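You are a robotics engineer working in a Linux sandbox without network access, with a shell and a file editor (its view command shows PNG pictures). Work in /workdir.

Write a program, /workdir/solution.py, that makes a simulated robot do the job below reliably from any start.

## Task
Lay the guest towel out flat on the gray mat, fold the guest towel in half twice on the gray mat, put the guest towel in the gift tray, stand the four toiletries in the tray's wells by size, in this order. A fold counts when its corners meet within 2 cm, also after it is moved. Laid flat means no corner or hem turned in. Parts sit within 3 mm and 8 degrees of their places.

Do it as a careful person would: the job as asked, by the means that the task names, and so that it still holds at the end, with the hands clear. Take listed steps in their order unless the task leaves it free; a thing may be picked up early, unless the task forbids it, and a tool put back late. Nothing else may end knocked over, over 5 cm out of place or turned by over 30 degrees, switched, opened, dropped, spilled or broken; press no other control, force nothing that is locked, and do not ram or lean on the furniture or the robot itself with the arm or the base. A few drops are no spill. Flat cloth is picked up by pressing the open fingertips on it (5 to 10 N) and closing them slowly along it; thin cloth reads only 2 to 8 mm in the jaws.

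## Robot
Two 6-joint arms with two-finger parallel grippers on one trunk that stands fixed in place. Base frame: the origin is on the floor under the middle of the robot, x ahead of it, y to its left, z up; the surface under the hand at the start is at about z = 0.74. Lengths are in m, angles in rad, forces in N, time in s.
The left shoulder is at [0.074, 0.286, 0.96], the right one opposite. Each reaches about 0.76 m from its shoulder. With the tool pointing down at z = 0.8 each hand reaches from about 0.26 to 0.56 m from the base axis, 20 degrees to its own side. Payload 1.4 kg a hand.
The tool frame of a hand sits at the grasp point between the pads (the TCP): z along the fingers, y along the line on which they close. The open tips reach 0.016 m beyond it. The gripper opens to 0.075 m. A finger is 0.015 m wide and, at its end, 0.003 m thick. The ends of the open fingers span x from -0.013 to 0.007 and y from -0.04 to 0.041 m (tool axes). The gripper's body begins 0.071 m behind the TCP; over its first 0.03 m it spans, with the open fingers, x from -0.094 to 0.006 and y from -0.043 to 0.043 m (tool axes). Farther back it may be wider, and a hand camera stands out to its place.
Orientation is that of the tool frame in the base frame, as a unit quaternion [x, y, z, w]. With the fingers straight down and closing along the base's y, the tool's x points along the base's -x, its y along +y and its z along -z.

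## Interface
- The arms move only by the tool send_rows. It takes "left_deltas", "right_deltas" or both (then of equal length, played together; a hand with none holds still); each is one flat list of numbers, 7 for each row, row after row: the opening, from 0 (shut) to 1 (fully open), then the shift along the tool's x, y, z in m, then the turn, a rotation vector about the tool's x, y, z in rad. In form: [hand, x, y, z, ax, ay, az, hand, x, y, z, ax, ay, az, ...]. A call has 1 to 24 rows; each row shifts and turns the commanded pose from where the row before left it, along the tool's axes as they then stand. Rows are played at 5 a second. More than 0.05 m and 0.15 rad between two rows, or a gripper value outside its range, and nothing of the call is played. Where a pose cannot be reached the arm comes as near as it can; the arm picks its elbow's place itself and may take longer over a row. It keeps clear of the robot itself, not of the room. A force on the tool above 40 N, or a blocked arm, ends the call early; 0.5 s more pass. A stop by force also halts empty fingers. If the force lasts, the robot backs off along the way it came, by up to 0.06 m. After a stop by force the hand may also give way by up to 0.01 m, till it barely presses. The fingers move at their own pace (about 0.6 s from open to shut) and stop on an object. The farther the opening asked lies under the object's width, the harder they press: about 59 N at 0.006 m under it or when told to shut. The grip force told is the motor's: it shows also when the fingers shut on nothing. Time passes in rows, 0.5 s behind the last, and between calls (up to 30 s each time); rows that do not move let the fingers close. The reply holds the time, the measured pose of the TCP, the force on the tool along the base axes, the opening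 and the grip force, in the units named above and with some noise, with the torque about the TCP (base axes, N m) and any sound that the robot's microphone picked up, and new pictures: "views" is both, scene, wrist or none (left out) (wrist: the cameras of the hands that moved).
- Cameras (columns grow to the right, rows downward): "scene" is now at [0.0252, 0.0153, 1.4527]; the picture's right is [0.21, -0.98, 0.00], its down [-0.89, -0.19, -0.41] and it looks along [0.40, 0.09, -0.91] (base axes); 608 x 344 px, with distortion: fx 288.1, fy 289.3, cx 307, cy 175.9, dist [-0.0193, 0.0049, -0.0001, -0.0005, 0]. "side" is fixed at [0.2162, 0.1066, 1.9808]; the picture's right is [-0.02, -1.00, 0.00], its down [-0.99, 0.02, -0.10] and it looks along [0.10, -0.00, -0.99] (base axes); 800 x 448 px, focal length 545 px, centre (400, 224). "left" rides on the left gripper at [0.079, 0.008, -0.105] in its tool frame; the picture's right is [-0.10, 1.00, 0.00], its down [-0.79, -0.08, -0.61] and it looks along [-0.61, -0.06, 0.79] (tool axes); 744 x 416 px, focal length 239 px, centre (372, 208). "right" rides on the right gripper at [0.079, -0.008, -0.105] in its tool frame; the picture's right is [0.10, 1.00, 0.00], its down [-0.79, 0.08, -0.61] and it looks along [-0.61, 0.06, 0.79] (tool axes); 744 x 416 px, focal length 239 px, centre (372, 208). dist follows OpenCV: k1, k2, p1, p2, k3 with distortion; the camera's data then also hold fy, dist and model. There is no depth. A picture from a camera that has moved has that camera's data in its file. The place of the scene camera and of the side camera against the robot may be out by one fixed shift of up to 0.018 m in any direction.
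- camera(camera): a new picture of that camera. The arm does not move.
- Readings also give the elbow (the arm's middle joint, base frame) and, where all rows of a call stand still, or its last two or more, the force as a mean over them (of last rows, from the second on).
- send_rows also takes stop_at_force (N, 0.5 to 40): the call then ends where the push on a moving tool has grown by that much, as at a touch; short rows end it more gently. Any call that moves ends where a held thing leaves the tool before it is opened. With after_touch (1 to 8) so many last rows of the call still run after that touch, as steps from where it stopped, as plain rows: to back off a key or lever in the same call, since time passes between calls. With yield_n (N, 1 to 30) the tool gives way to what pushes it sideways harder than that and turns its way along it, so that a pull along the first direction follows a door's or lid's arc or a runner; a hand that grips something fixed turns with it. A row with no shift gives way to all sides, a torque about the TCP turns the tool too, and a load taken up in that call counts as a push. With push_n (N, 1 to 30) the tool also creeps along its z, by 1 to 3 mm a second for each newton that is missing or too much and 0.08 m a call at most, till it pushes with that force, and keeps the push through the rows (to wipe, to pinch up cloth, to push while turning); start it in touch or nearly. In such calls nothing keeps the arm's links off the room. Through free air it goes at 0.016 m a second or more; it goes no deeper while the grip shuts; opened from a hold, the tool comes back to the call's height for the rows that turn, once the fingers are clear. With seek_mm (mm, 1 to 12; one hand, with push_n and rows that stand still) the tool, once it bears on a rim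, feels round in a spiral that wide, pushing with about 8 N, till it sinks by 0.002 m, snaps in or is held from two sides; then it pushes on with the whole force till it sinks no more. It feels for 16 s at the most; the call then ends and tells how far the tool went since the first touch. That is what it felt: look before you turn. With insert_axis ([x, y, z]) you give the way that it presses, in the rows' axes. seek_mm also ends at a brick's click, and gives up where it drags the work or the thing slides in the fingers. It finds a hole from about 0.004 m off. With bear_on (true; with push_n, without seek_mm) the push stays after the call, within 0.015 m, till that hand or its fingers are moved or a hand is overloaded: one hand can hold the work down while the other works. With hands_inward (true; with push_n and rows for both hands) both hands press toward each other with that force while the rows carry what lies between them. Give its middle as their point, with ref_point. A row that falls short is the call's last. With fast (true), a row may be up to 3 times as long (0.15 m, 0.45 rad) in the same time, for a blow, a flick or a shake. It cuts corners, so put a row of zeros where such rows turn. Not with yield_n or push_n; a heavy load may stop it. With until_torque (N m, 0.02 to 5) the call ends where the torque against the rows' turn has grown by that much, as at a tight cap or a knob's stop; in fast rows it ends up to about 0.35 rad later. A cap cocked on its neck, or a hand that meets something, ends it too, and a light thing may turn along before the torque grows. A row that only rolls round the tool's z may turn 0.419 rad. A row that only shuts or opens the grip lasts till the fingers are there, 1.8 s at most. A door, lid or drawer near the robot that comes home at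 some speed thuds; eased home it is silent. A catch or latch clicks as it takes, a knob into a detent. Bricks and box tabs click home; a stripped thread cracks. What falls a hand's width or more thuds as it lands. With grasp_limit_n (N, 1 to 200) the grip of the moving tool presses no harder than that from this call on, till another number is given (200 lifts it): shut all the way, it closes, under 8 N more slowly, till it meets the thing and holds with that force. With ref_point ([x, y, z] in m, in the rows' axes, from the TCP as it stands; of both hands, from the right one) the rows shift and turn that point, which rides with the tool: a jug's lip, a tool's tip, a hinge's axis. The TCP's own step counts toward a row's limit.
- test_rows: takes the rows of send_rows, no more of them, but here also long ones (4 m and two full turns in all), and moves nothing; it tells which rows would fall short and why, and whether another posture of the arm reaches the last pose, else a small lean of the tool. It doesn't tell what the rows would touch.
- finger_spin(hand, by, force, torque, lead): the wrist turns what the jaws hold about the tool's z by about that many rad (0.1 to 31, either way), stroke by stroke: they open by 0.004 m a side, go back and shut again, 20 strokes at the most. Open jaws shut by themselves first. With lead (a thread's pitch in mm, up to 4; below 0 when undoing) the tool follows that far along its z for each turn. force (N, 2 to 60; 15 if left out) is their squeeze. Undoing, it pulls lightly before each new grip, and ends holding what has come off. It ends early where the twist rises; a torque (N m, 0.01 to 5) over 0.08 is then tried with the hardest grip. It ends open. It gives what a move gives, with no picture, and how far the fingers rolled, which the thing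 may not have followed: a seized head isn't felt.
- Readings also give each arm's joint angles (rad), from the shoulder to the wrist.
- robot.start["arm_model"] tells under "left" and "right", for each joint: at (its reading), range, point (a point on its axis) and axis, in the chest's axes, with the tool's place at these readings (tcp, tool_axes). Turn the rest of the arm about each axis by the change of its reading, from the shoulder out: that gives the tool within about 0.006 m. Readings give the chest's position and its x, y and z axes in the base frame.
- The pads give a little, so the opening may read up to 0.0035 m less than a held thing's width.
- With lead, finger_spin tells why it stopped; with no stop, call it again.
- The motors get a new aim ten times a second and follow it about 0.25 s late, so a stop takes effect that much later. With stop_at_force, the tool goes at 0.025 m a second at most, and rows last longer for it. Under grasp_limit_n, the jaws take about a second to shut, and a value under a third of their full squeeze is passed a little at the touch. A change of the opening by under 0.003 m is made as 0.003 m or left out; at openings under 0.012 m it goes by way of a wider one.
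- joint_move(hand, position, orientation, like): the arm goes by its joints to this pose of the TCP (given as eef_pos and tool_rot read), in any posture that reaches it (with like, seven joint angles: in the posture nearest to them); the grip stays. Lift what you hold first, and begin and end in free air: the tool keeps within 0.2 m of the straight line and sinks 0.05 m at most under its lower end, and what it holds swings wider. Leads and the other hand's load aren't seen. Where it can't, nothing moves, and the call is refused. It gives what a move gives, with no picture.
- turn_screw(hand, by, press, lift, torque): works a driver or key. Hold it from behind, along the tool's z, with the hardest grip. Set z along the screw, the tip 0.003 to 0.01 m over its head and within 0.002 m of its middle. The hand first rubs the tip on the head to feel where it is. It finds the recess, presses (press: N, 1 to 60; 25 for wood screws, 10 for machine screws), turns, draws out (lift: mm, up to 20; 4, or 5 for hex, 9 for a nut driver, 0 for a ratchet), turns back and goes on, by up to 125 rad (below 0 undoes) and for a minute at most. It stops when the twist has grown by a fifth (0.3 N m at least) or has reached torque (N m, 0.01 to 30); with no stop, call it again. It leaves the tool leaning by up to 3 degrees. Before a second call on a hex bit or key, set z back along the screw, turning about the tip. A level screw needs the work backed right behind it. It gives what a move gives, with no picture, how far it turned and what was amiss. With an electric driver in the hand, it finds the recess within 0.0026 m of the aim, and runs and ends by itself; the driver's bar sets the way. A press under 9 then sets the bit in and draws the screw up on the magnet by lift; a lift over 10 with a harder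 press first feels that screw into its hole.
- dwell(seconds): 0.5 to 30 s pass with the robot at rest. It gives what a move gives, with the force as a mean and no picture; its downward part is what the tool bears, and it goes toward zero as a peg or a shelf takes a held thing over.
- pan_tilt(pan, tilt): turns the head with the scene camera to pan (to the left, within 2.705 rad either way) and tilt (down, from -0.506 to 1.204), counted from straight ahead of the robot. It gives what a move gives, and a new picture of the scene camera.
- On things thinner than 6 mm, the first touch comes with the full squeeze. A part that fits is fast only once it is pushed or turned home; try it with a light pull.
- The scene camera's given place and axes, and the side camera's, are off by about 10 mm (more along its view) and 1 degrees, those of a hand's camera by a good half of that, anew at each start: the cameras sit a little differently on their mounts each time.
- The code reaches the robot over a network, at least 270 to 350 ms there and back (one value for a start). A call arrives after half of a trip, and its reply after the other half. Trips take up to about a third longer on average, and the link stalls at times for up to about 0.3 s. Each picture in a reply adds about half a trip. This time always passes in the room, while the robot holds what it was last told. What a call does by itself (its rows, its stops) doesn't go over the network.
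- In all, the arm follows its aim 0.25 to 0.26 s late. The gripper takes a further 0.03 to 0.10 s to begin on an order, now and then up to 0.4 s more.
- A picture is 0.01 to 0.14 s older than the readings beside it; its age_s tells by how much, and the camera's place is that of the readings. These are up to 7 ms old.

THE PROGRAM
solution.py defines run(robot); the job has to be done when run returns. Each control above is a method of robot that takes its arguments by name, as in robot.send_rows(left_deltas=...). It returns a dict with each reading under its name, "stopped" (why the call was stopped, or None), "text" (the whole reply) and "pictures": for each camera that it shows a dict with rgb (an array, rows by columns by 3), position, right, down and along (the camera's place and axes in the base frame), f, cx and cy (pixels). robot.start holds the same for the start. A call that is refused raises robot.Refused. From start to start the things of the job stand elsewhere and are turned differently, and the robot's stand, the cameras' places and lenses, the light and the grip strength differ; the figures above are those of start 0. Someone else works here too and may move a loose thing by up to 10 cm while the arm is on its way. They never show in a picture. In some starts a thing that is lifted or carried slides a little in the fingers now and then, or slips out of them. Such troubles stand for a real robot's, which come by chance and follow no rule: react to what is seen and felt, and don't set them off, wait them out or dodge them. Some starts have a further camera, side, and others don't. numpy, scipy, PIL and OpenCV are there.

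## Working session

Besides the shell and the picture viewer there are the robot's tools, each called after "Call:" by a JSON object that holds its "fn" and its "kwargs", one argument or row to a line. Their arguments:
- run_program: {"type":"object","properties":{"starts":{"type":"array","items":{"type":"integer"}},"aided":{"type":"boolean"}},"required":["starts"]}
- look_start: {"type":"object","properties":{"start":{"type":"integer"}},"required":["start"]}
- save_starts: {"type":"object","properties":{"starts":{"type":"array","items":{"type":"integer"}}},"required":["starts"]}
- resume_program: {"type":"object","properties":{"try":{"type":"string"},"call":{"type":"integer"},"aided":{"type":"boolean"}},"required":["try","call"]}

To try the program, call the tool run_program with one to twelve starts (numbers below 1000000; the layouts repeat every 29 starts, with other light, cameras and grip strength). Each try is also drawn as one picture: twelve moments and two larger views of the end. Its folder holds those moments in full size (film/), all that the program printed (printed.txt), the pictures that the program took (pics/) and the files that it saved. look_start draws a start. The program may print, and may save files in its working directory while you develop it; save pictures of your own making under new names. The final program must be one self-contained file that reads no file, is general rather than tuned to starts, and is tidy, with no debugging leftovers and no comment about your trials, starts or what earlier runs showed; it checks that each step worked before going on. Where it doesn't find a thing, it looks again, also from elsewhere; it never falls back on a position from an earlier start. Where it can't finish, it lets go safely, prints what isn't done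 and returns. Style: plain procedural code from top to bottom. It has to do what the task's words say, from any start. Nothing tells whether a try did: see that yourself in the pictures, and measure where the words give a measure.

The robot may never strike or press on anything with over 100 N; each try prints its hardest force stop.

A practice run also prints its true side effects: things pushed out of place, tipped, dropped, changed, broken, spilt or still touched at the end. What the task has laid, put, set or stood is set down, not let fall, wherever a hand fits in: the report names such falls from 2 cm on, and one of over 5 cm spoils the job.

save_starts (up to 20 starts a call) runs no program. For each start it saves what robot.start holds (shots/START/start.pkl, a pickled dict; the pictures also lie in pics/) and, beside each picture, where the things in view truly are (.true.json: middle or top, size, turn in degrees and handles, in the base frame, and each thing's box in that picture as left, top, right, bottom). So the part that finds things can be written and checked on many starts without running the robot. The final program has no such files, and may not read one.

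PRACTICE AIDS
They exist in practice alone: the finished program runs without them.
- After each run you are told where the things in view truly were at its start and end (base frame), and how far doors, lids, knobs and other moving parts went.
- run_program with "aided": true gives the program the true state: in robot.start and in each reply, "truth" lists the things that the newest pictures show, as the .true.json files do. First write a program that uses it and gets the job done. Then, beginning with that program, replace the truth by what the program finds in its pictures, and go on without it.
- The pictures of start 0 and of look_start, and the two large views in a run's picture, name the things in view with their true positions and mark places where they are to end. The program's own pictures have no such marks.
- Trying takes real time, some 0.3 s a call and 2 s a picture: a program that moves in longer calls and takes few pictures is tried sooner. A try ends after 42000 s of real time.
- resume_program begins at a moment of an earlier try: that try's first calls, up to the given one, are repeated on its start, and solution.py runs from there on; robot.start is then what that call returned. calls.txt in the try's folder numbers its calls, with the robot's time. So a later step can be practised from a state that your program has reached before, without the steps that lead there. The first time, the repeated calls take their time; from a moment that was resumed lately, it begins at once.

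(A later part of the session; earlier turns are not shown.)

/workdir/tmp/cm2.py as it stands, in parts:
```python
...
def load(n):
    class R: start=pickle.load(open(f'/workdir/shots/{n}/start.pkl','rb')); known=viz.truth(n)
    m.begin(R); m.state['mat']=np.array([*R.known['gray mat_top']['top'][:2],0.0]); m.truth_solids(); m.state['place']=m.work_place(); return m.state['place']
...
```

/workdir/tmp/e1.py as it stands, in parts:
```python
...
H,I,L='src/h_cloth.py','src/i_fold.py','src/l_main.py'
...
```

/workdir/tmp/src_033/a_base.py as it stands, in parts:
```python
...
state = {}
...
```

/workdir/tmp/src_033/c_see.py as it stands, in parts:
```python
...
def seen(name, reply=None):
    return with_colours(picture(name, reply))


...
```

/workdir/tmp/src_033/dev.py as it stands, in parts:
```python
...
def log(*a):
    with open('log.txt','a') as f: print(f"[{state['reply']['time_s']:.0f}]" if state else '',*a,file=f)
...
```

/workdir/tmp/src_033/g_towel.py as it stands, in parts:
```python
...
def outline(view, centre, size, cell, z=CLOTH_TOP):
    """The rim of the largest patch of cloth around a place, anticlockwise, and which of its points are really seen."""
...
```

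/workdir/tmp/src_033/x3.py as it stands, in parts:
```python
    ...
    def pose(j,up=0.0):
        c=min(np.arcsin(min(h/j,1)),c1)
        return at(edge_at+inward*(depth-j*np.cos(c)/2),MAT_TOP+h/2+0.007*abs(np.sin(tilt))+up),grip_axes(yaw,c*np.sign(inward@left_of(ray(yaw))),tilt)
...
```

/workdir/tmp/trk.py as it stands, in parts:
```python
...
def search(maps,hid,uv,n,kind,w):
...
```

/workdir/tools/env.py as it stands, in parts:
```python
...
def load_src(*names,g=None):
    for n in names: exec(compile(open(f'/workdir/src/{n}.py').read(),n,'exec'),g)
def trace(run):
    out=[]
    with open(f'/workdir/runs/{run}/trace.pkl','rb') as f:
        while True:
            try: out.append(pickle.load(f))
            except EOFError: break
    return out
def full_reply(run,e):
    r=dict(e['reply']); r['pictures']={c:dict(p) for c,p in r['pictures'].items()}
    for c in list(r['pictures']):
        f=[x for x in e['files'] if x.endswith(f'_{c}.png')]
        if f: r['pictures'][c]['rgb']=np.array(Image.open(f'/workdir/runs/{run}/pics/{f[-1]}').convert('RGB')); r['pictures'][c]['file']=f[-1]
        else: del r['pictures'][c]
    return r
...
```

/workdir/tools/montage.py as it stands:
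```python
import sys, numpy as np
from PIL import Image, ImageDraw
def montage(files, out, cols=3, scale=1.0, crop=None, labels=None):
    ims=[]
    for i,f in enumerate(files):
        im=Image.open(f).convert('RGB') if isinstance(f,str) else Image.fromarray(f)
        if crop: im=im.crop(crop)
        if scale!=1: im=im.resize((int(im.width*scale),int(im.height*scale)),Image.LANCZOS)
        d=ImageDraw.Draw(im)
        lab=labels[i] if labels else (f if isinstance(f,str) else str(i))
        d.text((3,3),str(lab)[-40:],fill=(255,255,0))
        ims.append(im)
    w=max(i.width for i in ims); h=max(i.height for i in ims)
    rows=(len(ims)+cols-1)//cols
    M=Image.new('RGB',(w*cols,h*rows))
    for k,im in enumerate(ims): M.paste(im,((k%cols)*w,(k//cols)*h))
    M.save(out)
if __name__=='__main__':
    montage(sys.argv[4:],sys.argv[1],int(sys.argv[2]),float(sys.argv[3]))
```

```bash
cd /workdir; cat > tools/cl.py <<'EOF'
# cl.py RUNS: crease position from the scene outline against true corners
import sys,re,glob,numpy as np
rows=[]
for r in sys.argv[1].split(','):
  for d in sorted(glob.glob(f'/workdir/runs/{r}_*')):
    order=None
    for l in open(d+'/log.txt'):
        if l.startswith('  #'): continue
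        m=re.match(r'\[\d+\] packet \[(.*?)\] \[(.*?)\]',l)
        if m: pose,half=np.array(m[1].split(),float),np.array(m[2].split(),float)
        m=re.match(r'\[(\d+)\] (fold1|fold2|after \w+) TOWEL (\[\[.*?\]\])',l)
        if not m: continue
        c=np.array(eval(m[3]))
        if m[2]=='fold1':
            y=np.argsort(c[:,1]); R=y[:2][np.argsort(c[y[:2],2])]; L=y[2:][np.argsort(c[y[2:],2])]; order=[L[0],L[1],R[1],R[0]][::-1]; continue
        c=c[order]; a=pose[2]; o=(c[:,:2]-pose[:2])@np.array([[np.cos(a),-np.sin(a)],[np.sin(a),np.cos(a)]])*100; half=half*100
        D=np.linalg.norm(o[:,None]-o,axis=-1).max()
        if D>4.5 or m[2] in('after nudge','after stroke'): continue
        mx=o.max(0); o=o-mx
        print(d[-4:],m[1],'%-11s'%m[2],'len %.1f wid %.1f'%tuple(2*half),'x',o[:,0].round(1),'y',o[:,1].round(1),'outer %.1f inner %.1f'%(2*half[0]+(o[0,0]+o[3,0])/2,2*half[0]+(o[1,0]+o[2,0])/2),'low %.1f up %.1f'%(2*half[1]+o[:2,1].mean(),2*half[1]+o[2:,1].mean()),'span %.1f'%D)
EOF
python tools/cl.py 032,033 | sort -k3,4 -s
```

```text
3132 488 after feel  len 2022.0 wid 1424.0 x [-0.   0.  -0.2 -1.4] y [-2.9 -1.6 -1.1  0. ] outer 2021.3 inner 2021.9 low 1421.7 up 1423.4 span 3.2
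3227 409 after feel  len 1984.0 wid 1384.0 x [-0.8 -0.2  0.  -0.7] y [-2.4 -1.4 -0.8  0. ] outer 1983.2 inner 1983.9 low 1382.1 up 1383.6 span 2.4
3258 988 after feel  len 1960.0 wid 1554.0 x [-2.2 -0.1  0.  -0.2] y [-2.4 -3.9 -2.   0. ] outer 1958.8 inner 1959.9 low 1550.8 up 1553.0 span 3.9
3352 343 after feel  len 2102.0 wid 1442.0 x [-2.  -2.6 -0.3  0. ] y [-2.3 -2.6 -0.5  0. ] outer 2101.0 inner 2100.5 low 1439.6 up 1441.7 span 3.7
3384 382 after feel  len 1936.0 wid 1410.0 x [-0.9 -0.4  0.  -0.2] y [-1.9 -2.4 -0.8  0. ] outer 1935.5 inner 1935.8 low 1407.8 up 1409.6 span 2.4
3384 1035 after feel  len 2092.0 wid 1400.0 x [-1.6 -1.4  0.  -0.3] y [-3.2 -2.5 -1.5  0. ] outer 2091.1 inner 2091.3 low 1397.1 up 1399.3 span 3.5
3415 388 after feel  len 2052.0 wid 1440.0 x [-1.4 -1.   0.  -0.7] y [-2.2 -2.8 -2.6  0. ] outer 2051.0 inner 2051.5 low 1437.5 up 1438.7 span 2.8
3447 829 after feel  len 1986.0 wid 1556.0 x [-1.2 -0.2  0.  -1.1] y [-0.7 -2.1 -1.2  0. ] outer 1984.8 inner 1985.9 low 1554.6 up 1555.4 span 2.3
3195 900 after slide len 19.9 wid 15.1 x [-1.7 -2.   0.  -0.4] y [-1.5 -1.6 -0.7  0. ] outer 18.8 inner 18.9 low 13.6 up 14.8 span 2.3
3227 301 after slide len 18.8 wid 14.4 x [-0.3 -0.6  0.  -0.9] y [-0.8 -0.7 -0.2  0. ] outer 18.2 inner 18.5 low 13.7 up 14.3 span 1.0
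3258 897 after slide len 19.4 wid 14.1 x [ 0.  -1.  -0.8 -1.2] y [-1.4 -2.2 -0.9  0. ] outer 18.8 inner 18.5 low 12.3 up 13.6 span 2.2
3447 738 after slide len 19.0 wid 14.1 x [-0.3 -0.4  0.  -0.7] y [-0.5 -1.3 -0.5  0. ] outer 18.5 inner 18.8 low 13.3 up 13.9 span 1.3
3788 626 after slide len 19.2 wid 14.8 x [-0.7 -0.9  0.  -1. ] y [ 0.  -0.4 -1.9 -1.8] outer 18.4 inner 18.8 low 14.6 up 12.9 span 2.1
3132 426 after tray  len 20.2 wid 14.2 x [-0.   0.  -0.1 -1.4] y [-2.6 -1.5 -0.9  0. ] outer 19.4 inner 20.1 low 12.1 up 13.7 span 3.0
3227 346 after tray  len 19.7 wid 13.8 x [-0.8 -0.1  0.  -0.5] y [-2.  -1.1 -0.6  0. ] outer 19.1 inner 19.7 low 12.2 up 13.5 span 2.1
3258 942 after tray  len 19.6 wid 15.5 x [-1.  -0.3  0.  -0.7] y [-2.5 -3.7 -2.1  0. ] outer 18.8 inner 19.5 low 12.4 up 14.5 span 3.7
3352 278 after tray  len 21.1 wid 14.4 x [-1.9 -2.5  0.  -0. ] y [-2.  -2.3 -0.3  0. ] outer 20.2 inner 19.9 low 12.3 up 14.3 span 3.4
3384 320 after tray  len 20.0 wid 14.1 x [-1.3 -0.3 -0.2  0. ] y [-1.7 -2.  -0.6  0. ] outer 19.4 inner 19.7 low 12.3 up 13.8 span 2.1
3384 968 after tray  len 21.2 wid 14.6 x [-1.2 -1.   0.  -0.3] y [-3.1 -2.3 -1.5  0. ] outer 20.5 inner 20.7 low 11.9 up 13.8 span 3.2
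3415 323 after tray  len 20.3 wid 14.6 x [-1.  -0.7  0.  -0.6] y [-1.6 -2.3 -2.3  0. ] outer 19.5 inner 20.0 low 12.6 up 13.4 span 2.4
3447 781 after tray  len 19.9 wid 15.6 x [-1.3 -0.2  0.  -1.1] y [-0.6 -2.  -1.1  0. ] outer 18.6 inner 19.8 low 14.3 up 15.0 span 2.2
3511 359 after tray  len 20.0 wid 13.2 x [-1.8 -0.9  0.  -1.4] y [-0.7 -0.1 -0.4  0. ] outer 18.4 inner 19.6 low 12.8 up 13.0 span 1.8
3573 566 after tray  len 20.1 wid 13.8 x [-2.4 -1.   0.  -1.4] y [-1.7 -1.  -0.9  0. ] outer 18.2 inner 19.6 low 12.5 up 13.4 span 2.6
3603 411 after tray  len 18.8 wid 14.0 x [-0.9 -0.2  0.  -0.3] y [-0.8 -0.4 -0.6  0. ] outer 18.2 inner 18.7 low 13.4 up 13.7 span 1.0
3634 338 after tray  len 20.6 wid 14.1 x [-2.  -1.1  0.  -0.3] y [-0.8 -0.2 -0.6  0. ] outer 19.5 inner 20.1 low 13.6 up 13.8 span 2.0
3634 795 after tray  len 19.9 wid 13.9 x [-2.3 -1.2  0.  -1. ] y [-1.6 -1.1 -1.   0. ] outer 18.2 inner 19.3 low 12.6 up 13.4 span 2.4
3695 292 after tray  len 21.0 wid 13.4 x [-2.6 -0.7  0.  -1.8] y [-1.5 -1.2 -1.   0. ] outer 18.8 inner 20.7 low 12.1 up 12.9 span 2.6
3818 390 after tray  len 20.8 wid 14.4 x [-2.4 -1.6  0.  -0.7] y [ 0.  -0.2 -1.5 -1.2] outer 19.2 inner 20.0 low 14.3 up 13.1 span 2.8
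3132 371 fold2       len 19.1 wid 14.7 x [ 0.  -0.4 -0.3 -1.4] y [-1.2 -0.7 -0.1  0. ] outer 18.4 inner 18.7 low 13.8 up 14.7 span 1.9
3195 876 fold2       len 19.8 wid 15.1 x [-1.7 -2.   0.  -0.3] y [-1.6 -1.7 -0.8  0. ] outer 18.8 inner 18.8 low 13.5 up 14.7 span 2.3
3227 278 fold2       len 18.8 wid 14.4 x [-0.2 -0.6  0.  -0.7] y [-0.9 -0.7 -0.2  0. ] outer 18.3 inner 18.5 low 13.7 up 14.3 span 1.0
3258 871 fold2       len 19.1 wid 14.9 x [ 0.  -1.1 -0.8 -1.4] y [-1.5 -2.4 -1.1  0. ] outer 18.4 inner 18.2 low 13.0 up 14.4 span 2.4
3290 260 fold2       len 19.8 wid 14.6 x [-2.8 -3.6  0.  -0. ] y [-1.3 -1.3 -0.1  0. ] outer 18.4 inner 18.0 low 13.3 up 14.6 span 3.8
3321 933 fold2       len 18.8 wid 14.2 x [-0.2 -1.   0.  -3.9] y [ 0.  -0.4 -1.6 -0.1] outer 16.7 inner 18.3 low 14.0 up 13.3 span 4.2
3352 226 fold2       len 19.4 wid 15.3 x [-1.4 -1.9 -0.   0. ] y [-2.2 -1.9 -0.2  0. ] outer 18.7 inner 18.5 low 13.2 up 15.2 span 2.7
3384 265 fold2       len 18.7 wid 14.6 x [-0.1 -0.2  0.  -0.7] y [-1.5 -1.8 -0.4  0. ] outer 18.3 inner 18.6 low 13.0 up 14.4 span 1.8
3384 913 fold2       len 18.5 wid 14.4 x [ 0.  -0.6 -0.1 -0.5] y [-1.5 -1.4 -1.   0. ] outer 18.2 inner 18.1 low 13.0 up 14.0 span 1.6
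3415 272 fold2       len 18.6 wid 14.4 x [-0.4 -1.   0.  -0.9] y [-0.6 -1.6 -1.6  0. ] outer 17.9 inner 18.1 low 13.3 up 13.6 span 1.8
3447 711 fold2       len 18.9 wid 14.4 x [-0.5 -0.5  0.  -0.7] y [-0.7 -1.5 -0.6  0. ] outer 18.3 inner 18.7 low 13.3 up 14.1 span 1.5
3478 587 fold2       len 18.9 wid 14.1 x [-0.5 -0.7  0.  -1.1] y [-0.4 -1.6 -0.9  0. ] outer 18.1 inner 18.6 low 13.1 up 13.7 span 1.6
3511 272 fold2       len 19.5 wid 14.1 x [-0.3 -0.7  0.  -2.3] y [-0.5  0.  -1.2 -1.9] outer 18.2 inner 19.2 low 13.8 up 12.5 span 2.5
3573 506 fold2       len 19.2 wid 14.1 x [-0.4 -1.2  0.  -1.6] y [-0.3  0.  -0.5 -0.4] outer 18.2 inner 18.6 low 13.9 up 13.6 span 1.6
3603 351 fold2       len 18.8 wid 14.1 x [-0.6 -0.6  0.  -1. ] y [ 0.  -0.4 -0.2 -0.4] outer 18.0 inner 18.5 low 13.9 up 13.8 span 1.0
3634 276 fold2       len 18.9 wid 14.3 x [-0.  -0.8  0.  -0.8] y [-1.2  0.  -0.8 -0.4] outer 18.5 inner 18.5 low 13.7 up 13.7 span 1.4
3634 732 fold2       len 19.1 wid 14.2 x [-0.4 -1.2  0.  -1.8] y [-0.2  0.  -0.4 -0.2] outer 18.0 inner 18.5 low 14.1 up 13.9 span 1.8
3695 233 fold2       len 19.4 wid 13.9 x [-0.5 -0.7  0.  -2. ] y [ 0.  -0.5 -0.9 -0.7] outer 18.1 inner 19.0 low 13.6 up 13.1 span 2.0
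3695 881 fold2       len 19.0 wid 13.9 x [ 0.  -0.6 -0.2 -1. ] y [-0.1  0.  -0.4 -0.9] outer 18.5 inner 18.6 low 13.8 up 13.2 span 1.2
3726 272 fold2       len 19.2 wid 14.0 x [-0.2 -0.7  0.  -1.2] y [-0.3  0.  -2.1 -1.4] outer 18.5 inner 18.8 low 13.8 up 12.2 span 2.2
3788 593 fold2       len 19.0 wid 13.6 x [-0.7 -1.   0.  -1. ] y [ 0.  -0.2 -1.7 -1.5] outer 18.2 inner 18.5 low 13.5 up 12.0 span 1.8
3818 330 fold2       len 19.2 wid 14.1 x [-0.8 -1.4  0.  -1.4] y [ 0.  -0.  -1.  -0.8] outer 18.1 inner 18.5 low 14.1 up 13.2 span 1.7
3818 865 fold2       len 19.1 wid 13.7 x [-0.4 -0.6  0.  -1.6] y [-0.   0.  -0.8 -1.6] outer 18.1 inner 18.8 low 13.7 up 12.4 span 2.0
```

```bash
cd /workdir; python tools/fl.py 033_start3757 234 800 tmp/f3757.png | cut -c1-200; python tools/fl.py 033_start3695 343 775 tmp/f3695.png | cut -c1-200
```

```text
236 open0.51 lw3.4 anchor 
279 open0.41 pair -B 0.14 0.49; lw3.6 nodrift anew MISS 
315 open0.43 lw4.4 anchor 
356 open0.37 lw6.2 anchor 
399 open0.38 lw6.4 anchor 
441 open0.41 lw5.6 anchor 
482 open0.4 lw3.0 anchor 
521 open0.38 lw4.0 anchor 
563 open0.41 lw4.4 anchor 
601 open0.41 lw6.0 anchor 
640 open0.54 lw4.0 anchor 
683 open0.47 pair B- 0.12 0.15; lw6.8 rw3.4 lack0.4 lack0.3 lack0.7 lack1.4 spread 
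738 open0.67 pair BC -0.08 0.46; lw6.8 rw6.0 lack-0.1 lack0.1 lack0.5 lack1.7 spread 
796 open1.0 FLAT 

346 open0.27 lw1.6 lw6.4 anchor 
407 open0.45 pair -- -0.03 0.25; lw4.7 rw5.7 lack-0.1 lack-0.1 lack0.5 lack1.2 spread 
462 open0.59 pair BC 0.0 10.23; pair -- 0.92 0.3; lw4.6 rw6.9 lack0.1 lack0.1 lack0.4 lack1.1 spread 
516 open0.61 pair BC 0.0 10.28; pair -- 0.86 0.3; lw8.8 rw6.2 lack0.1 lack0.2 lack0.6 lack1.5 spread 
568 open0.61 lw4.2 anchor 
608 open0.49 pair B- -0.16 0.35; lw4.3 rw4.7 lack-0.1 lack-0.0 lack0.2 lack0.6 lack0.6 lack1.3 spread 
665 open0.68 pair DA -0.2 0.4; lw4.0 rw4.6 lack-0.1 lack0.2 lack0.9 spread 
718 open0.86 pair AD -0.45 0.3; lw4.0 rw2.7 lack-0.1 lack0.3 lack1.6 spread 
771 open0.99 FLAT 
```

View /workdir/tmp/f3757.png

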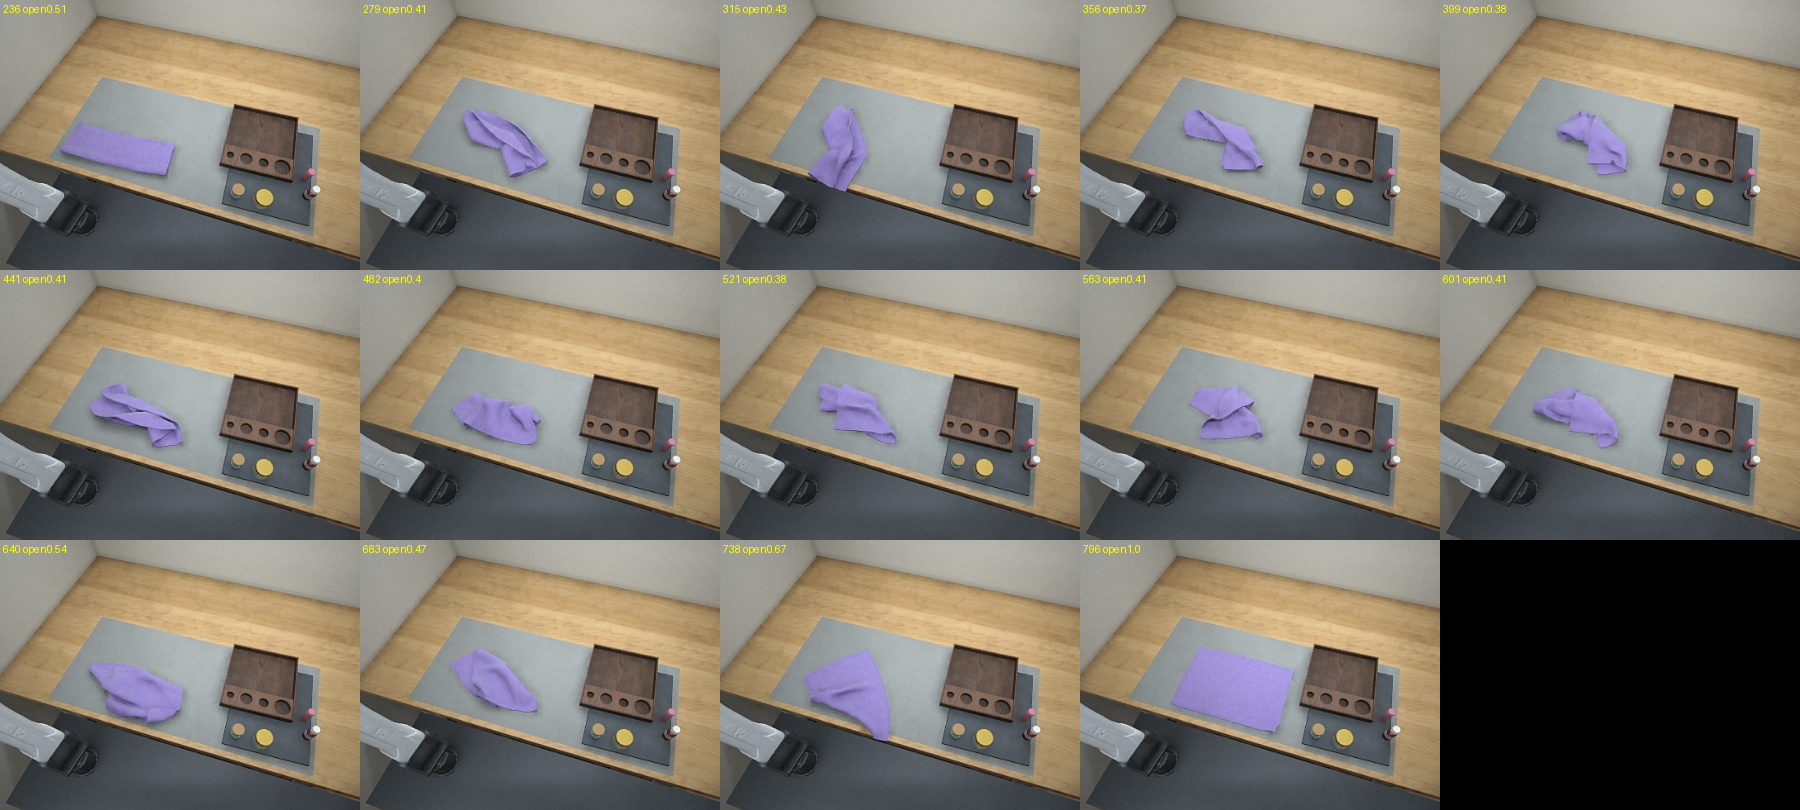

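View /workdir/tmp/f3695.png

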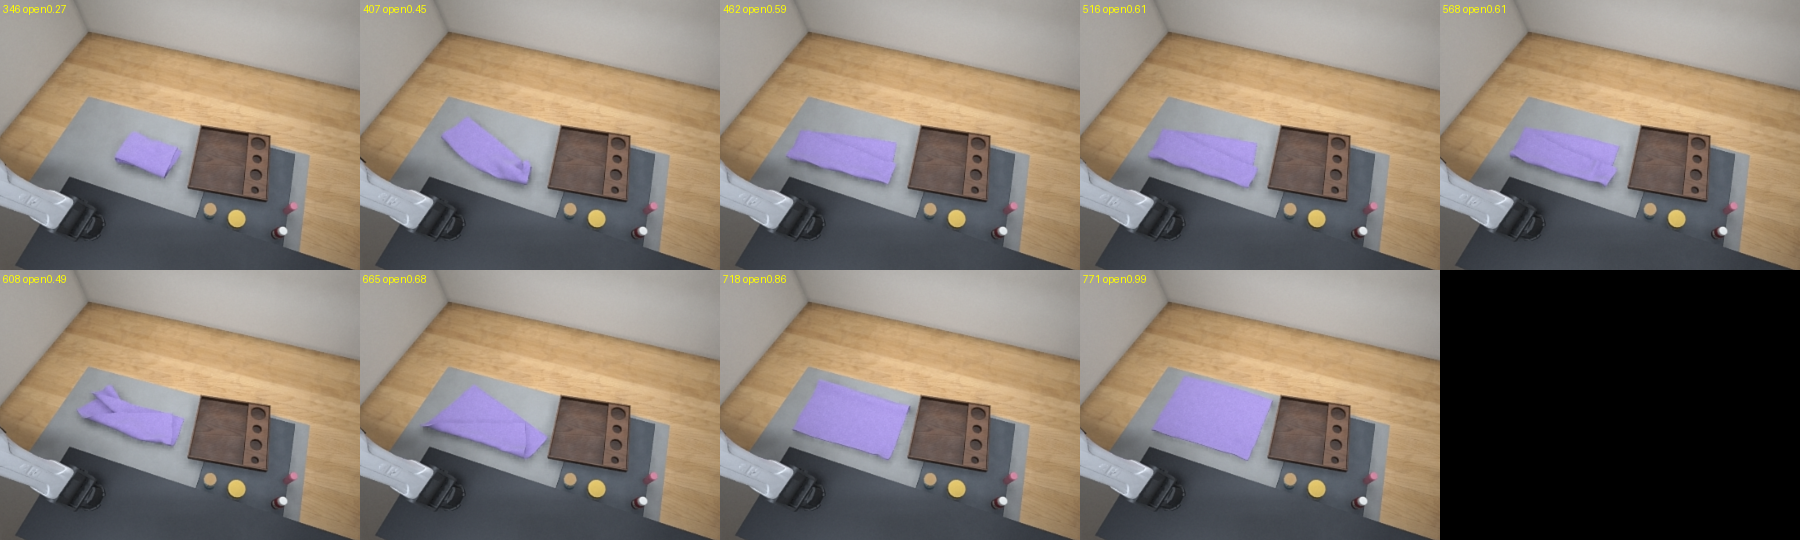

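```bash
cd /workdir; grep -vE '^  #' runs/033_start3757/log.txt | awk -F'[][]' '$2>=236 && $2<=360' | cut -c1-250 | head -40; cat tools/looks.py | head -40; cat tools/lk.py | head -30; ls -d runs/*/pics | sed 's/_.*//' | sort | uniq -c | tail -8; ls runs/030_start2440/pics | wc -l
```

```text
[236] stock [ 0.4913 -0.0987  3.1717] [('pot', 'off [ 0.6  3.1 -1. ] tilt 0/0'), ('tube', 'off [-2.7  3.9  0. ] tilt 0/0'), ('balm', 'off [ 3.2  1.3 -0.5] tilt 0/0'), ('vial', 'off [2.7 1.3 0. ] tilt 0/0')]
[236] place [0.38 0.27 0.31 0.35 0.37 0.41 0.46 0.52]
[236] look TOWEL [[0.368, 0.56, 0.743], [0.376, 0.548, 0.758], [0.396, 0.187, 0.749], [0.393, 0.183, 0.743]] open 0.51 top 0.763 edges [0.021 0.362 0.008 0.378] diag [0.374 0.366]
[236] uneven [8.4438 2.5818 0.9302 0.6198 0.    ] 0.49971136401121613 askew 0 0 0.12
[242] drift left [-0.004  0.001] [-1.4583 -0.05    0.    ] [0.3556 0.535 ]
[251] down left [-0.001   0.0029  0.0011] [-1.4667 -0.0935 -0.0656] [-3.6, -2.5, 10.7]
[255] closed left [0.0006 0.0094 0.0033] 0.0034 [-0.6, -0.9, 8.7]
[255] anchor [0.3    0.1383 0.1982] [-0.0238 -0.2329] 0.0 [0.1982 0.     0.    ]
[271] set left [-0.003   0.0059 -0.0056] [0.3145 0.1677] [0.1982 0.     0.    ]
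[279] look TOWEL [[0.305, 0.153, 0.749], [0.345, 0.12, 0.758], [0.478, 0.442, 0.743], [0.451, 0.476, 0.765]] open 0.41 top 0.79 edges [0.053 0.349 0.049 0.355] diag [0.337 0.372]
[279] uneven [12.2408  6.9264  2.2813  2.4736  0.    ] 0.4242949035130989 askew 0 0 0.057
[279] pair -B 0.14 0.49 0.13588230201170434 [0.02, 0.02] 1.8707434832918384 1.8157749899217608
[283] drift left [-0.0035 -0.0015] [ 1.8474 -0.2     0.    ] [0.292 0.222]
[294] down left [ 0.001  -0.0021  0.0005] [ 1.8491 -0.1035 -0.2151] [-2.0, 1.6, 5.7]
[298] closed left [-0.0021 -0.0016  0.0008] 0.0036 [1.8, 0.6, 0.1]
[306] drift right None [2.5309 0.     0.    ] [0.3501 0.1598]
[308] anew right 0
[308] MISS
[315] look TOWEL [[0.178, 0.326, 0.747], [0.185, 0.282, 0.742], [0.497, 0.391, 0.743], [0.499, 0.44, 0.743]] open 0.43 top 0.787 edges [0.045 0.33  0.049 0.341] diag [0.326 0.352]
[315] uneven [19.7429  8.9811  1.2662  4.1468  0.    ] 0.42724311396998804 askew 0 1 0.119
[319] drift left [-0.0055 -0.007 ] [-0.2663 -0.2     0.    ] [0.2281 0.3967]
[330] down left [-0.0032  0.0004  0.0009] [-0.2607 -0.0943 -0.2075] [1.7, 0.9, 12.6]
[334] closed left [-0.006   0.0029  0.0037] 0.0044 [-1.1, -0.8, 7.0]
[334] anchor [0.3    0.1383 0.1982] [-0.0346 -0.2321] 0.0 [0.1982 0.     0.    ]
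[348] set left [-0.0015  0.0082 -0.0014] [0.3145 0.1677] [0.1982 0.     0.    ]
[356] look TOWEL [[0.292, 0.205, 0.744], [0.288, 0.251, 0.743], [0.383, 0.43, 0.743], [0.41, 0.336, 0.743]] open 0.37 top 0.781 edges [0.046 0.203 0.098 0.176] diag [0.243 0.149]
[356] uneven [14.6293  4.631   1.1841  4.1336  0.    ] 0.3665470888998731 askew 0 1 0.059
# looks.py RUNS : dataset of flattening looks (rim, shown, true corners, place, what came before) -> tmp/looks.pkl
import sys,re,glob,pickle,os
sys.path.insert(0,'/workdir/tools')
from env import *
g=globals(); load_src('a_base','b_move','c_see','d_survey','e_tray','f_hand','g_towel',g=g)
out=pickle.load(open('/workdir/tmp/looks.pkl','rb')) if os.path.exists('/workdir/tmp/looks.pkl') else []
have={o['run'] for o in out}
for d in sorted(sum((glob.glob(f'/workdir/runs/{r}_*') for r in sys.argv[1:]),[])):
    run=os.path.basename(d)
    if run in have: continue
    tr={e['n']:e for e in trace(run)}; last=None; prev='start'; place=None; reply={}
    full={}
    cur={}
    for n in sorted(tr):
        cur={**cur,**tr[n]['reply']}; full[n]=cur
    for l in open(d+'/log.txt'):
        if l.startswith('  #'):
            if '_scene.png' in l: last=int(l.split()[0][1:])
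            continue
        m=re.match(r'\[(\d+)\] (\w+)(.*)',l)
        if not m: continue
        if m[2]=='place' and '(' not in m[3]: place=np.array(m[3].strip(' []').split(),float)
        if m[2]=='anchor': prev='swing'
        if m[2]=='spread': prev='spread'
        if m[2] in('MISS','FLAT'): prev=m[2]
        if m[2]=='look' and 'TOWEL' in l:
            e=tr[last]; state.clear(); state.update(e['st']); r={**full[last],**full_reply(run,e)}; state['reply']=r
            v=seen('scene',r); rim,shown=outline(v,state['mat'][:2],0.6,0.002)
            c=np.array(eval(re.search(r'TOWEL (\[\[.*?\]\])',l)[1]))
            out.append(dict(run=run,t=int(m[1]),rim=rim,shown=shown,c=c,place=place,prev=prev,file=r['pictures']['scene']['file'],st={k:e['st'][k] for k in('error','mat','solids','head')},n=last)); prev='none'
pickle.dump(out,open('/workdir/tmp/looks.pkl','wb')); print(len(out))
# lk.py OUT first count : plan views of non-initial, non-flat looks with true corners (letters) and tips (circles)
import sys,pickle,cv2
sys.path.insert(0,'/workdir/tools')
from env import *
g=globals(); load_src('a_base','b_move','c_see','d_survey','e_tray','f_hand','g_towel',g=g)
L=pickle.load(open('/workdir/tmp/looks.pkl','rb'))
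def plan(o,S=0.0021):
    e={x['n']:x for x in trace(o['run'])}; cur={}
    for n in sorted(e):
        if n<=o['n']: cur={**cur,**e[n]['reply']}
    state.clear(); state.update(e[o['n']]['st']); r={**cur,**full_reply(o['run'],e[o['n']])}; state['reply']=r; v=seen('scene',r)
    m=(o['rim'].min(0)+o['rim'].max(0))/2; i,j=np.mgrid[0:200,0:240]; P=np.stack([m[0]+(100-i)*S,m[1]+(120-j)*S],-1)
    px=project(v,at(P,0.748)).astype(np.float32); im=cv2.remap(v['rgb'],px[...,0],px[...,1],cv2.INTER_CUBIC).copy()
    f=lambda p:(int(120-(p[1]-m[1])/S),int(100-(p[0]-m[0])/S))
    for t in tips(o['rim'],o['shown']): cv2.circle(im,f(t['at']),4,(255,255,0),1)
    for k,c in enumerate(o['c']): cv2.circle(im,f(c),2,(255,0,0),-1); cv2.putText(im,'ABCD'[k],f(c),0,0.45,(0,80,0),2)
    return im
if __name__=='__main__':
    sel=[o for o in L if o['prev'] not in('start','FLAT') and o['rim'] is not None and unevenness(o['rim'],o['shown'],np.array([SHORT,LONG])).max()>1 and eval(sys.argv[4] if len(sys.argv)>4 else 'True')]
    print(len(sel)); sel=sel[int(sys.argv[2]):][:int(sys.argv[3])]
    montage([plan(o) for o in sel],sys.argv[1],7,1.0,labels=['%s %d %s %.2f'%(o['run'][1:3]+o['run'][9:],o['t'],o['prev'],area(o['rim'])/LONG/SHORT) for o in sel])
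     12 runs/027
     12 runs/028
     12 runs/029
     12 runs/030
     12 runs/031
     12 runs/032
     12 runs/033
194
```

```bash
cd /workdir; cat > tools/acts.py <<'EOF'
# acts.py RUNS: every flattening action with the true corners near its grips, and what came of it
import sys,re,glob,numpy as np,pickle
rows=[]
for r in sys.argv[1].split(','):
  for d in sorted(glob.glob(f'/workdir/runs/{r}_*')):
    cur=None; first=True
    for l in open(d+'/log.txt'):
        if l.startswith('  #'): continue
        m=re.match(r'\[(\d+)\] (\w+)(.*)',l)
        if not m: continue
        t,k,rest=int(m[1]),m[2],m[3]
        if k=='look' and 'TOWEL' in rest:
            c=np.array(eval(re.search(r'(\[\[.*?\]\])',rest)[1])); op=float(re.search(r'open (\S+)',rest)[1])
            if cur and cur['kind']: cur.update(after=op,c2=c,dt=t-cur['t']); rows.append(cur)
            cur=dict(run=d[-4:],r=r,t=t,c=c,op=op,kind='',spots={},w={},first=first,prev=rows[-1]['kind'] if cur and cur['kind'] else '-',flat=False,span=None)
        elif k=='FLAT':
            first=False; cur=None
            if rows: rows[-1]['flat']=True
        elif cur is None: continue
        elif k=='drift' and 'None' not in rest: cur['spots'][rest.split()[0][0]]=np.array(re.findall(r'\[(.*?)\]',rest)[2].split(),float)
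        elif k=='closed': cur['w'][rest.split()[0][0]]=1000*float(re.search(r'\] ([\d.]+)',rest)[1])
        elif k=='anchor': cur['kind']='swing'
        elif k=='stretch': cur['span']=int(rest.split()[0])
        elif k=='spread': cur['kind']='spread'
        elif k=='MISS': cur['kind']='MISS'
        elif k=='slide': cur['kind']=cur['kind'] or 'slide'
        elif k=='STATE': cur=None
def near(o,h):
    d=np.linalg.norm(o['c'][:,:2]-o['spots'][h],axis=1)
    return ''.join('ABCD'[i] for i in np.argsort(d) if d[i]<0.055) or '-'
for o in rows: o['at']={h:near(o,h) for h in o['spots']}
pickle.dump(rows,open('/workdir/tmp/acts.pkl','wb'))
import collections
G=collections.defaultdict(list)
for o in rows:
    if o['kind']=='swing' and not (o['first'] and o['prev'] in('-','slide')): G['swing %d corners'%len(o['at'].get('l','-').strip('-'))].append(o)
    elif o['kind']=='swing': G['first swing'].append(o)
    elif o['kind']=='spread':
        a,b=o['at'].get('l','-'),o['at'].get('r','-'); s=''.join(sorted(a+b))
        G['spread '+({'BC':'long','AD':'long','AC':'diag','BD':'diag','AB':'short','CD':'short','--':'none'}.get(s) or ('one' if len(s)==2 else 'multi'))+(' near' if np.mean([p[0] for p in o['spots'].values()])<o['c'][:,0].mean() else ' far')].append(o)
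    else: G[o['kind']].append(o)
for k in sorted(G):
    v=G[k]; print('%-20s n=%3d dt %3.0f flat %2d  '%(k,len(v),np.mean([o['dt'] for o in v]),sum(o['flat'] for o in v)),' '.join('%d>%d'%(100*o['op'],100*o['after']) for o in sorted(v,key=lambda o:o['op']))[:900])
EOF
python tools/acts.py 027,028,029,030,032,033
```

```text
Traceback (most recent call last):
  File "/workdir/tools/acts.py", line 23, in <module>
    elif k=='stretch': cur['span']=int(rest.split()[0])
                                   ~~~^^^^^^^^^^^^^^^^^
ValueError: invalid literal for int() with base 10: '0.018'
```

```bash
cd /workdir; sed -i "s/cur\['span'\]=int(rest.split()\[0\])/cur['span']=rest.split()[0]/" tools/acts.py; python tools/acts.py 027,028,029,030,032,033
```

```text
MISS                 n=135 dt  13 flat  0   20>20 20>20 20>20 20>20 20>20 20>20 20>20 20>20 20>20 20>20 20>20 20>20 20>20 20>20 20>20 20>20 20>20 20>20 20>20 20>20 20>20 20>20 20>20 20>20 20>20 20>20 20>20 20>20 20>20 20>20 20>20 20>20 20>20 20>20 20>20 20>20 20>20 20>20 20>20 20>20 20>20 20>20 20>20 20>20 23>25 23>24 23>23 23>23 23>23 23>23 23>23 23>23 23>23 23>23 23>23 23>23 23>23 23>23 23>23 23>23 23>23 23>23 23>23 23>23 23>23 23>23 23>23 23>23 23>23 23>23 23>23 23>23 23>23 23>23 23>23 23>23 23>23 23>23 23>23 23>23 23>23 23>23 23>23 23>23 23>23 23>23 23>23 23>23 23>23 23>23 28>28 31>33 33>32 36>36 36>43 36>36 36>36 36>36 36>36 38>45 41>43 43>43 43>42 44>44 44>46 45>51 45>39 45>44 45>50 46>45 47>55 49>49 50>49 52>50 53>54 54>62 55>53 60>59 62>68 62>70 64>62 64>61 65>66 65>75 65>51 66>31 75>75 75>75 75>75 76>77 80>82 82>83 83>85 84>84 85>85
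first swing          n= 72 dt  38 flat  0   30>65 31>69 31>65 31>71 31>64 31>59 31>61 31>68 31>62 31>69 31>65 31>64 31>61 31>63 31>65 31>62 31>75 31>67 31>60 31>69 31>65 31>60 31>62 31>68 31>63 31>73 31>62 31>65 31>64 31>64 31>68 31>76 31>67 31>61 31>66 31>64 31>65 31>61 31>64 31>74 31>62 31>72 31>69 31>76 31>62 31>60 31>62 31>66 31>69 31>64 31>65 31>65 31>71 31>69 31>64 31>63 31>62 31>61 31>73 31>68 31>70 31>65 31>68 31>71 31>63 31>68 31>64 31>63 31>62 31>71 31>62 31>62
slide                n= 21 dt  18 flat  0   31>31 31>31 43>44 44>43 45>46 46>46 49>50 50>51 63>65 64>65 65>64 72>77 75>75 75>75 75>75 75>75 75>75 75>75 77>76 84>83 84>87
spread diag far      n= 11 dt  57 flat  1   33>66 42>48 43>40 43>37 43>59 45>75 47>76 48>61 51>62 68>86 74>100
spread diag near     n=  7 dt  57 flat  0   43>56 44>62 45>59 52>56 59>59 59>56 60>59
spread long far      n= 14 dt  59 flat  7   34>87 37>100 43>99 45>100 45>76 47>56 48>100 65>100 81>100 85>100 86>90 86>100 89>86 90>99
spread long near     n=162 dt  55 flat 48   43>73 45>87 45>100 46>89 47>44 48>86 48>49 48>100 50>79 50>83 51>100 51>100 51>54 54>80 54>48 55>77 56>92 56>95 56>98 56>96 56>56 59>87 59>56 59>96 60>100 60>89 60>76 61>100 61>93 61>78 61>98 61>82 61>86 62>82 62>83 62>86 62>85 62>82 62>87 62>99 62>83 62>78 62>81 62>85 63>83 63>78 63>100 63>68 63>99 64>83 64>82 64>100 64>79 64>85 64>93 65>84 65>82 65>86 65>85 65>88 65>86 65>75 65>94 65>82 65>88 66>83 66>80 67>85 67>86 67>100 68>90 68>85 68>86 68>82 68>84 68>84 69>78 69>87 69>100 69>96 69>86 69>84 70>85 71>89 71>84 71>85 71>84 72>81 73>86 73>80 74>84 75>83 75>80 76>99 76>79 77>79 78>97 79>80 79>84 80>83 80>87 80>80 80>84 82>99 82>100 82>99 82>100 82>100 82>86 83>100 83>100 83>100 83>79 83>87 84>86 84>100 84>98 84>100 84>85 84>100 84>83 85>100 85>97 85>87 85>100 85>83 86>100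 86>100 86>95 86>86 86>85 86>100 86>89 86>86 86>100 86>86 86>87 87>99 87>100 87>100 87>87 87>85 87>87 87>86 88>100 88
spread multi far     n= 21 dt  54 flat  2   36>63 38>75 44>71 45>54 50>70 50>50 50>50 50>52 50>50 50>50 51>55 52>56 52>51 52>60 54>99 55>61 55>56 56>69 56>81 61>100 65>99
spread multi near    n= 17 dt  53 flat  1   45>59 49>56 49>52 49>54 51>60 53>50 53>52 53>51 53>50 54>52 54>54 54>55 54>50 55>77 56>55 56>100 60>54
spread none far      n=  7 dt  70 flat  0   43>52 45>87 47>52 52>57 54>56 64>80 65>84
spread none near     n=  6 dt  53 flat  0   45>72 50>56 51>50 52>51 59>61 61>61
spread one far       n= 21 dt  62 flat  2   28>55 34>64 34>74 35>43 42>52 43>75 44>44 46>65 46>65 47>67 52>63 53>50 56>55 59>65 61>85 73>87 77>98 79>82 83>86 86>77 96>99
spread one near      n= 77 dt  56 flat 32   36>43 38>48 40>56 41>43 43>60 45>56 48>74 49>40 49>68 51>100 52>59 54>84 55>75 56>100 56>56 56>83 56>82 60>63 60>99 63>64 69>73 73>71 74>81 75>69 76>87 76>84 77>96 78>86 78>88 78>74 79>87 79>76 80>76 81>82 81>99 82>100 82>100 82>93 83>100 83>100 83>99 83>98 83>99 84>100 84>85 84>86 84>99 84>100 85>100 85>86 85>99 85>100 85>89 86>100 86>98 86>99 86>98 86>86 86>100 86>99 87>100 87>92 87>91 87>100 87>100 87>84 87>100 87>83 88>99 91>97 92>94 94>100 95>96 96>96 96>99 98>88 100>100
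swing 0 corners      n= 46 dt  39 flat  0   23>30 26>34 27>40 27>34 27>43 27>26 28>23 28>45 28>43 28>36 30>28 30>54 31>54 32>38 34>35 34>44 35>28 36>43 36>43 36>48 37>30 37>45 37>40 37>38 38>28 38>39 38>36 38>49 39>42 39>53 39>41 41>39 41>41 42>47 43>36 43>38 43>81 43>55 43>37 44>56 45>41 50>48 51>31 53>41 55>43 61>49
swing 1 corners      n= 92 dt  41 flat  0   24>23 27>28 28>36 28>46 28>47 28>46 28>45 30>28 31>51 33>40 34>45 34>53 35>31 36>55 36>45 36>52 37>33 38>44 39>40 39>60 39>45 39>45 40>47 40>44 40>36 40>38 41>45 41>54 42>48 42>43 43>33 43>52 44>37 44>50 44>41 48>43 49>31 49>55 49>38 50>60 50>45 50>37 50>65 51>45 53>56 53>55 53>59 54>53 54>47 55>36 55>53 56>49 56>38 56>37 56>38 56>51 59>43 59>42 59>56 60>52 62>70 62>42 64>48 66>43 68>45 68>46 69>56 70>43 70>42 70>52 71>54 71>40 74>43 75>34 75>50 75>36 76>49 76>53 76>50 80>28 81>50 81>43 82>50 83>56 85>56 85>34 85>59 87>48 87>65 88>51 96>56 100>40
swing 2 corners      n= 35 dt  41 flat  0   24>46 28>45 31>34 32>50 34>45 36>42 37>45 38>41 38>41 39>44 39>34 40>53 40>56 40>44 40>50 41>47 41>40 41>43 48>55 48>50 50>45 50>48 51>54 51>41 51>47 51>48 51>41 52>39 52>44 52>52 52>39 52>43 55>43 56>45 63>38
swing 3 corners      n=  6 dt  45 flat  0   25>32 26>60 27>45 28>47 28>39 30>49
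swing 4 corners      n=  3 dt  41 flat  0   26>49 26>27 26>35
```

```bash
cd /workdir; cat > tools/looks.py <<'EOF'
# looks.py RUNS : dataset of flattening looks (rim, shown, true corners, place, what came before) -> tmp/looks2.pkl
import sys,re,glob,pickle,os
sys.path.insert(0,'/workdir/tools')
from env import *
g=globals(); load_src('a_base','b_move','c_see','d_survey','e_tray','f_hand','g_towel',g=g)
F='/workdir/tmp/looks2.pkl'
out=pickle.load(open(F,'rb')) if os.path.exists(F) else []
have={o['run'] for o in out}
for d in sorted(sum((glob.glob(f'/workdir/runs/{r}_*') for r in sys.argv[1:]),[])):
    run=os.path.basename(d)
    if run in have: continue
    tr={e['n']:e for e in trace(run)}; last=None; prev='start'; corner=None; full={}; cur={}; again=False
    for n in sorted(tr):
        cur={**cur,**tr[n]['reply']}; full[n]=cur
    for l in open(d+'/log.txt'):
        if l.startswith('  #'):
            if '_scene.png' in l: last=int(l.split()[0][1:])
            continue
        m=re.match(r'\[(\d+)\] (\w+)(.*)',l)
        if not m: continue
        if m[2]=='anchor': prev='swing'; corner=np.array(re.findall(r'\[(.*?)\]',m[3])[0].split(),float)[:2]
        if m[2]=='spread': prev='spread'; corner=None
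        if m[2] in('MISS','FLAT'): prev=m[2]; corner=None; again|=m[2]=='FLAT'
        if m[2]=='look' and 'TOWEL' in l and prev in('swing','spread'):
            e=tr[last]; state.clear(); state.update(e['st']); r={**full[last],**full_reply(run,e)}; state['reply']=r
            v=seen('scene',r); rim,shown=outline(v,state['mat'][:2],0.6,0.002)
            c=np.array(eval(re.search(r'TOWEL (\[\[.*?\]\])',l)[1]))
            out.append(dict(run=run,t=int(m[1]),rim=rim,shown=shown,c=c,corner=corner,prev=prev,again=again,file=r['pictures']['scene']['file'],st={k:e['st'][k] for k in('error','mat','solids','head')},n=last)); prev='none'
pickle.dump(out,open(F,'wb')); print(len(out))
EOF
time python tools/looks.py 027 028 029 030 032 033; sed -i 's/looks.pkl/looks2.pkl/' tools/lk.py
```

```text
599
real	0m45.598s
user	0m37.319s
sys	0m5.433s
```

```bash
cd /workdir; python tools/lk.py tmp/lk1.png 0 49 "o['again'] and o['prev']=='swing' and o['run'][:3] in ('033','032')"
```

```text
78
```

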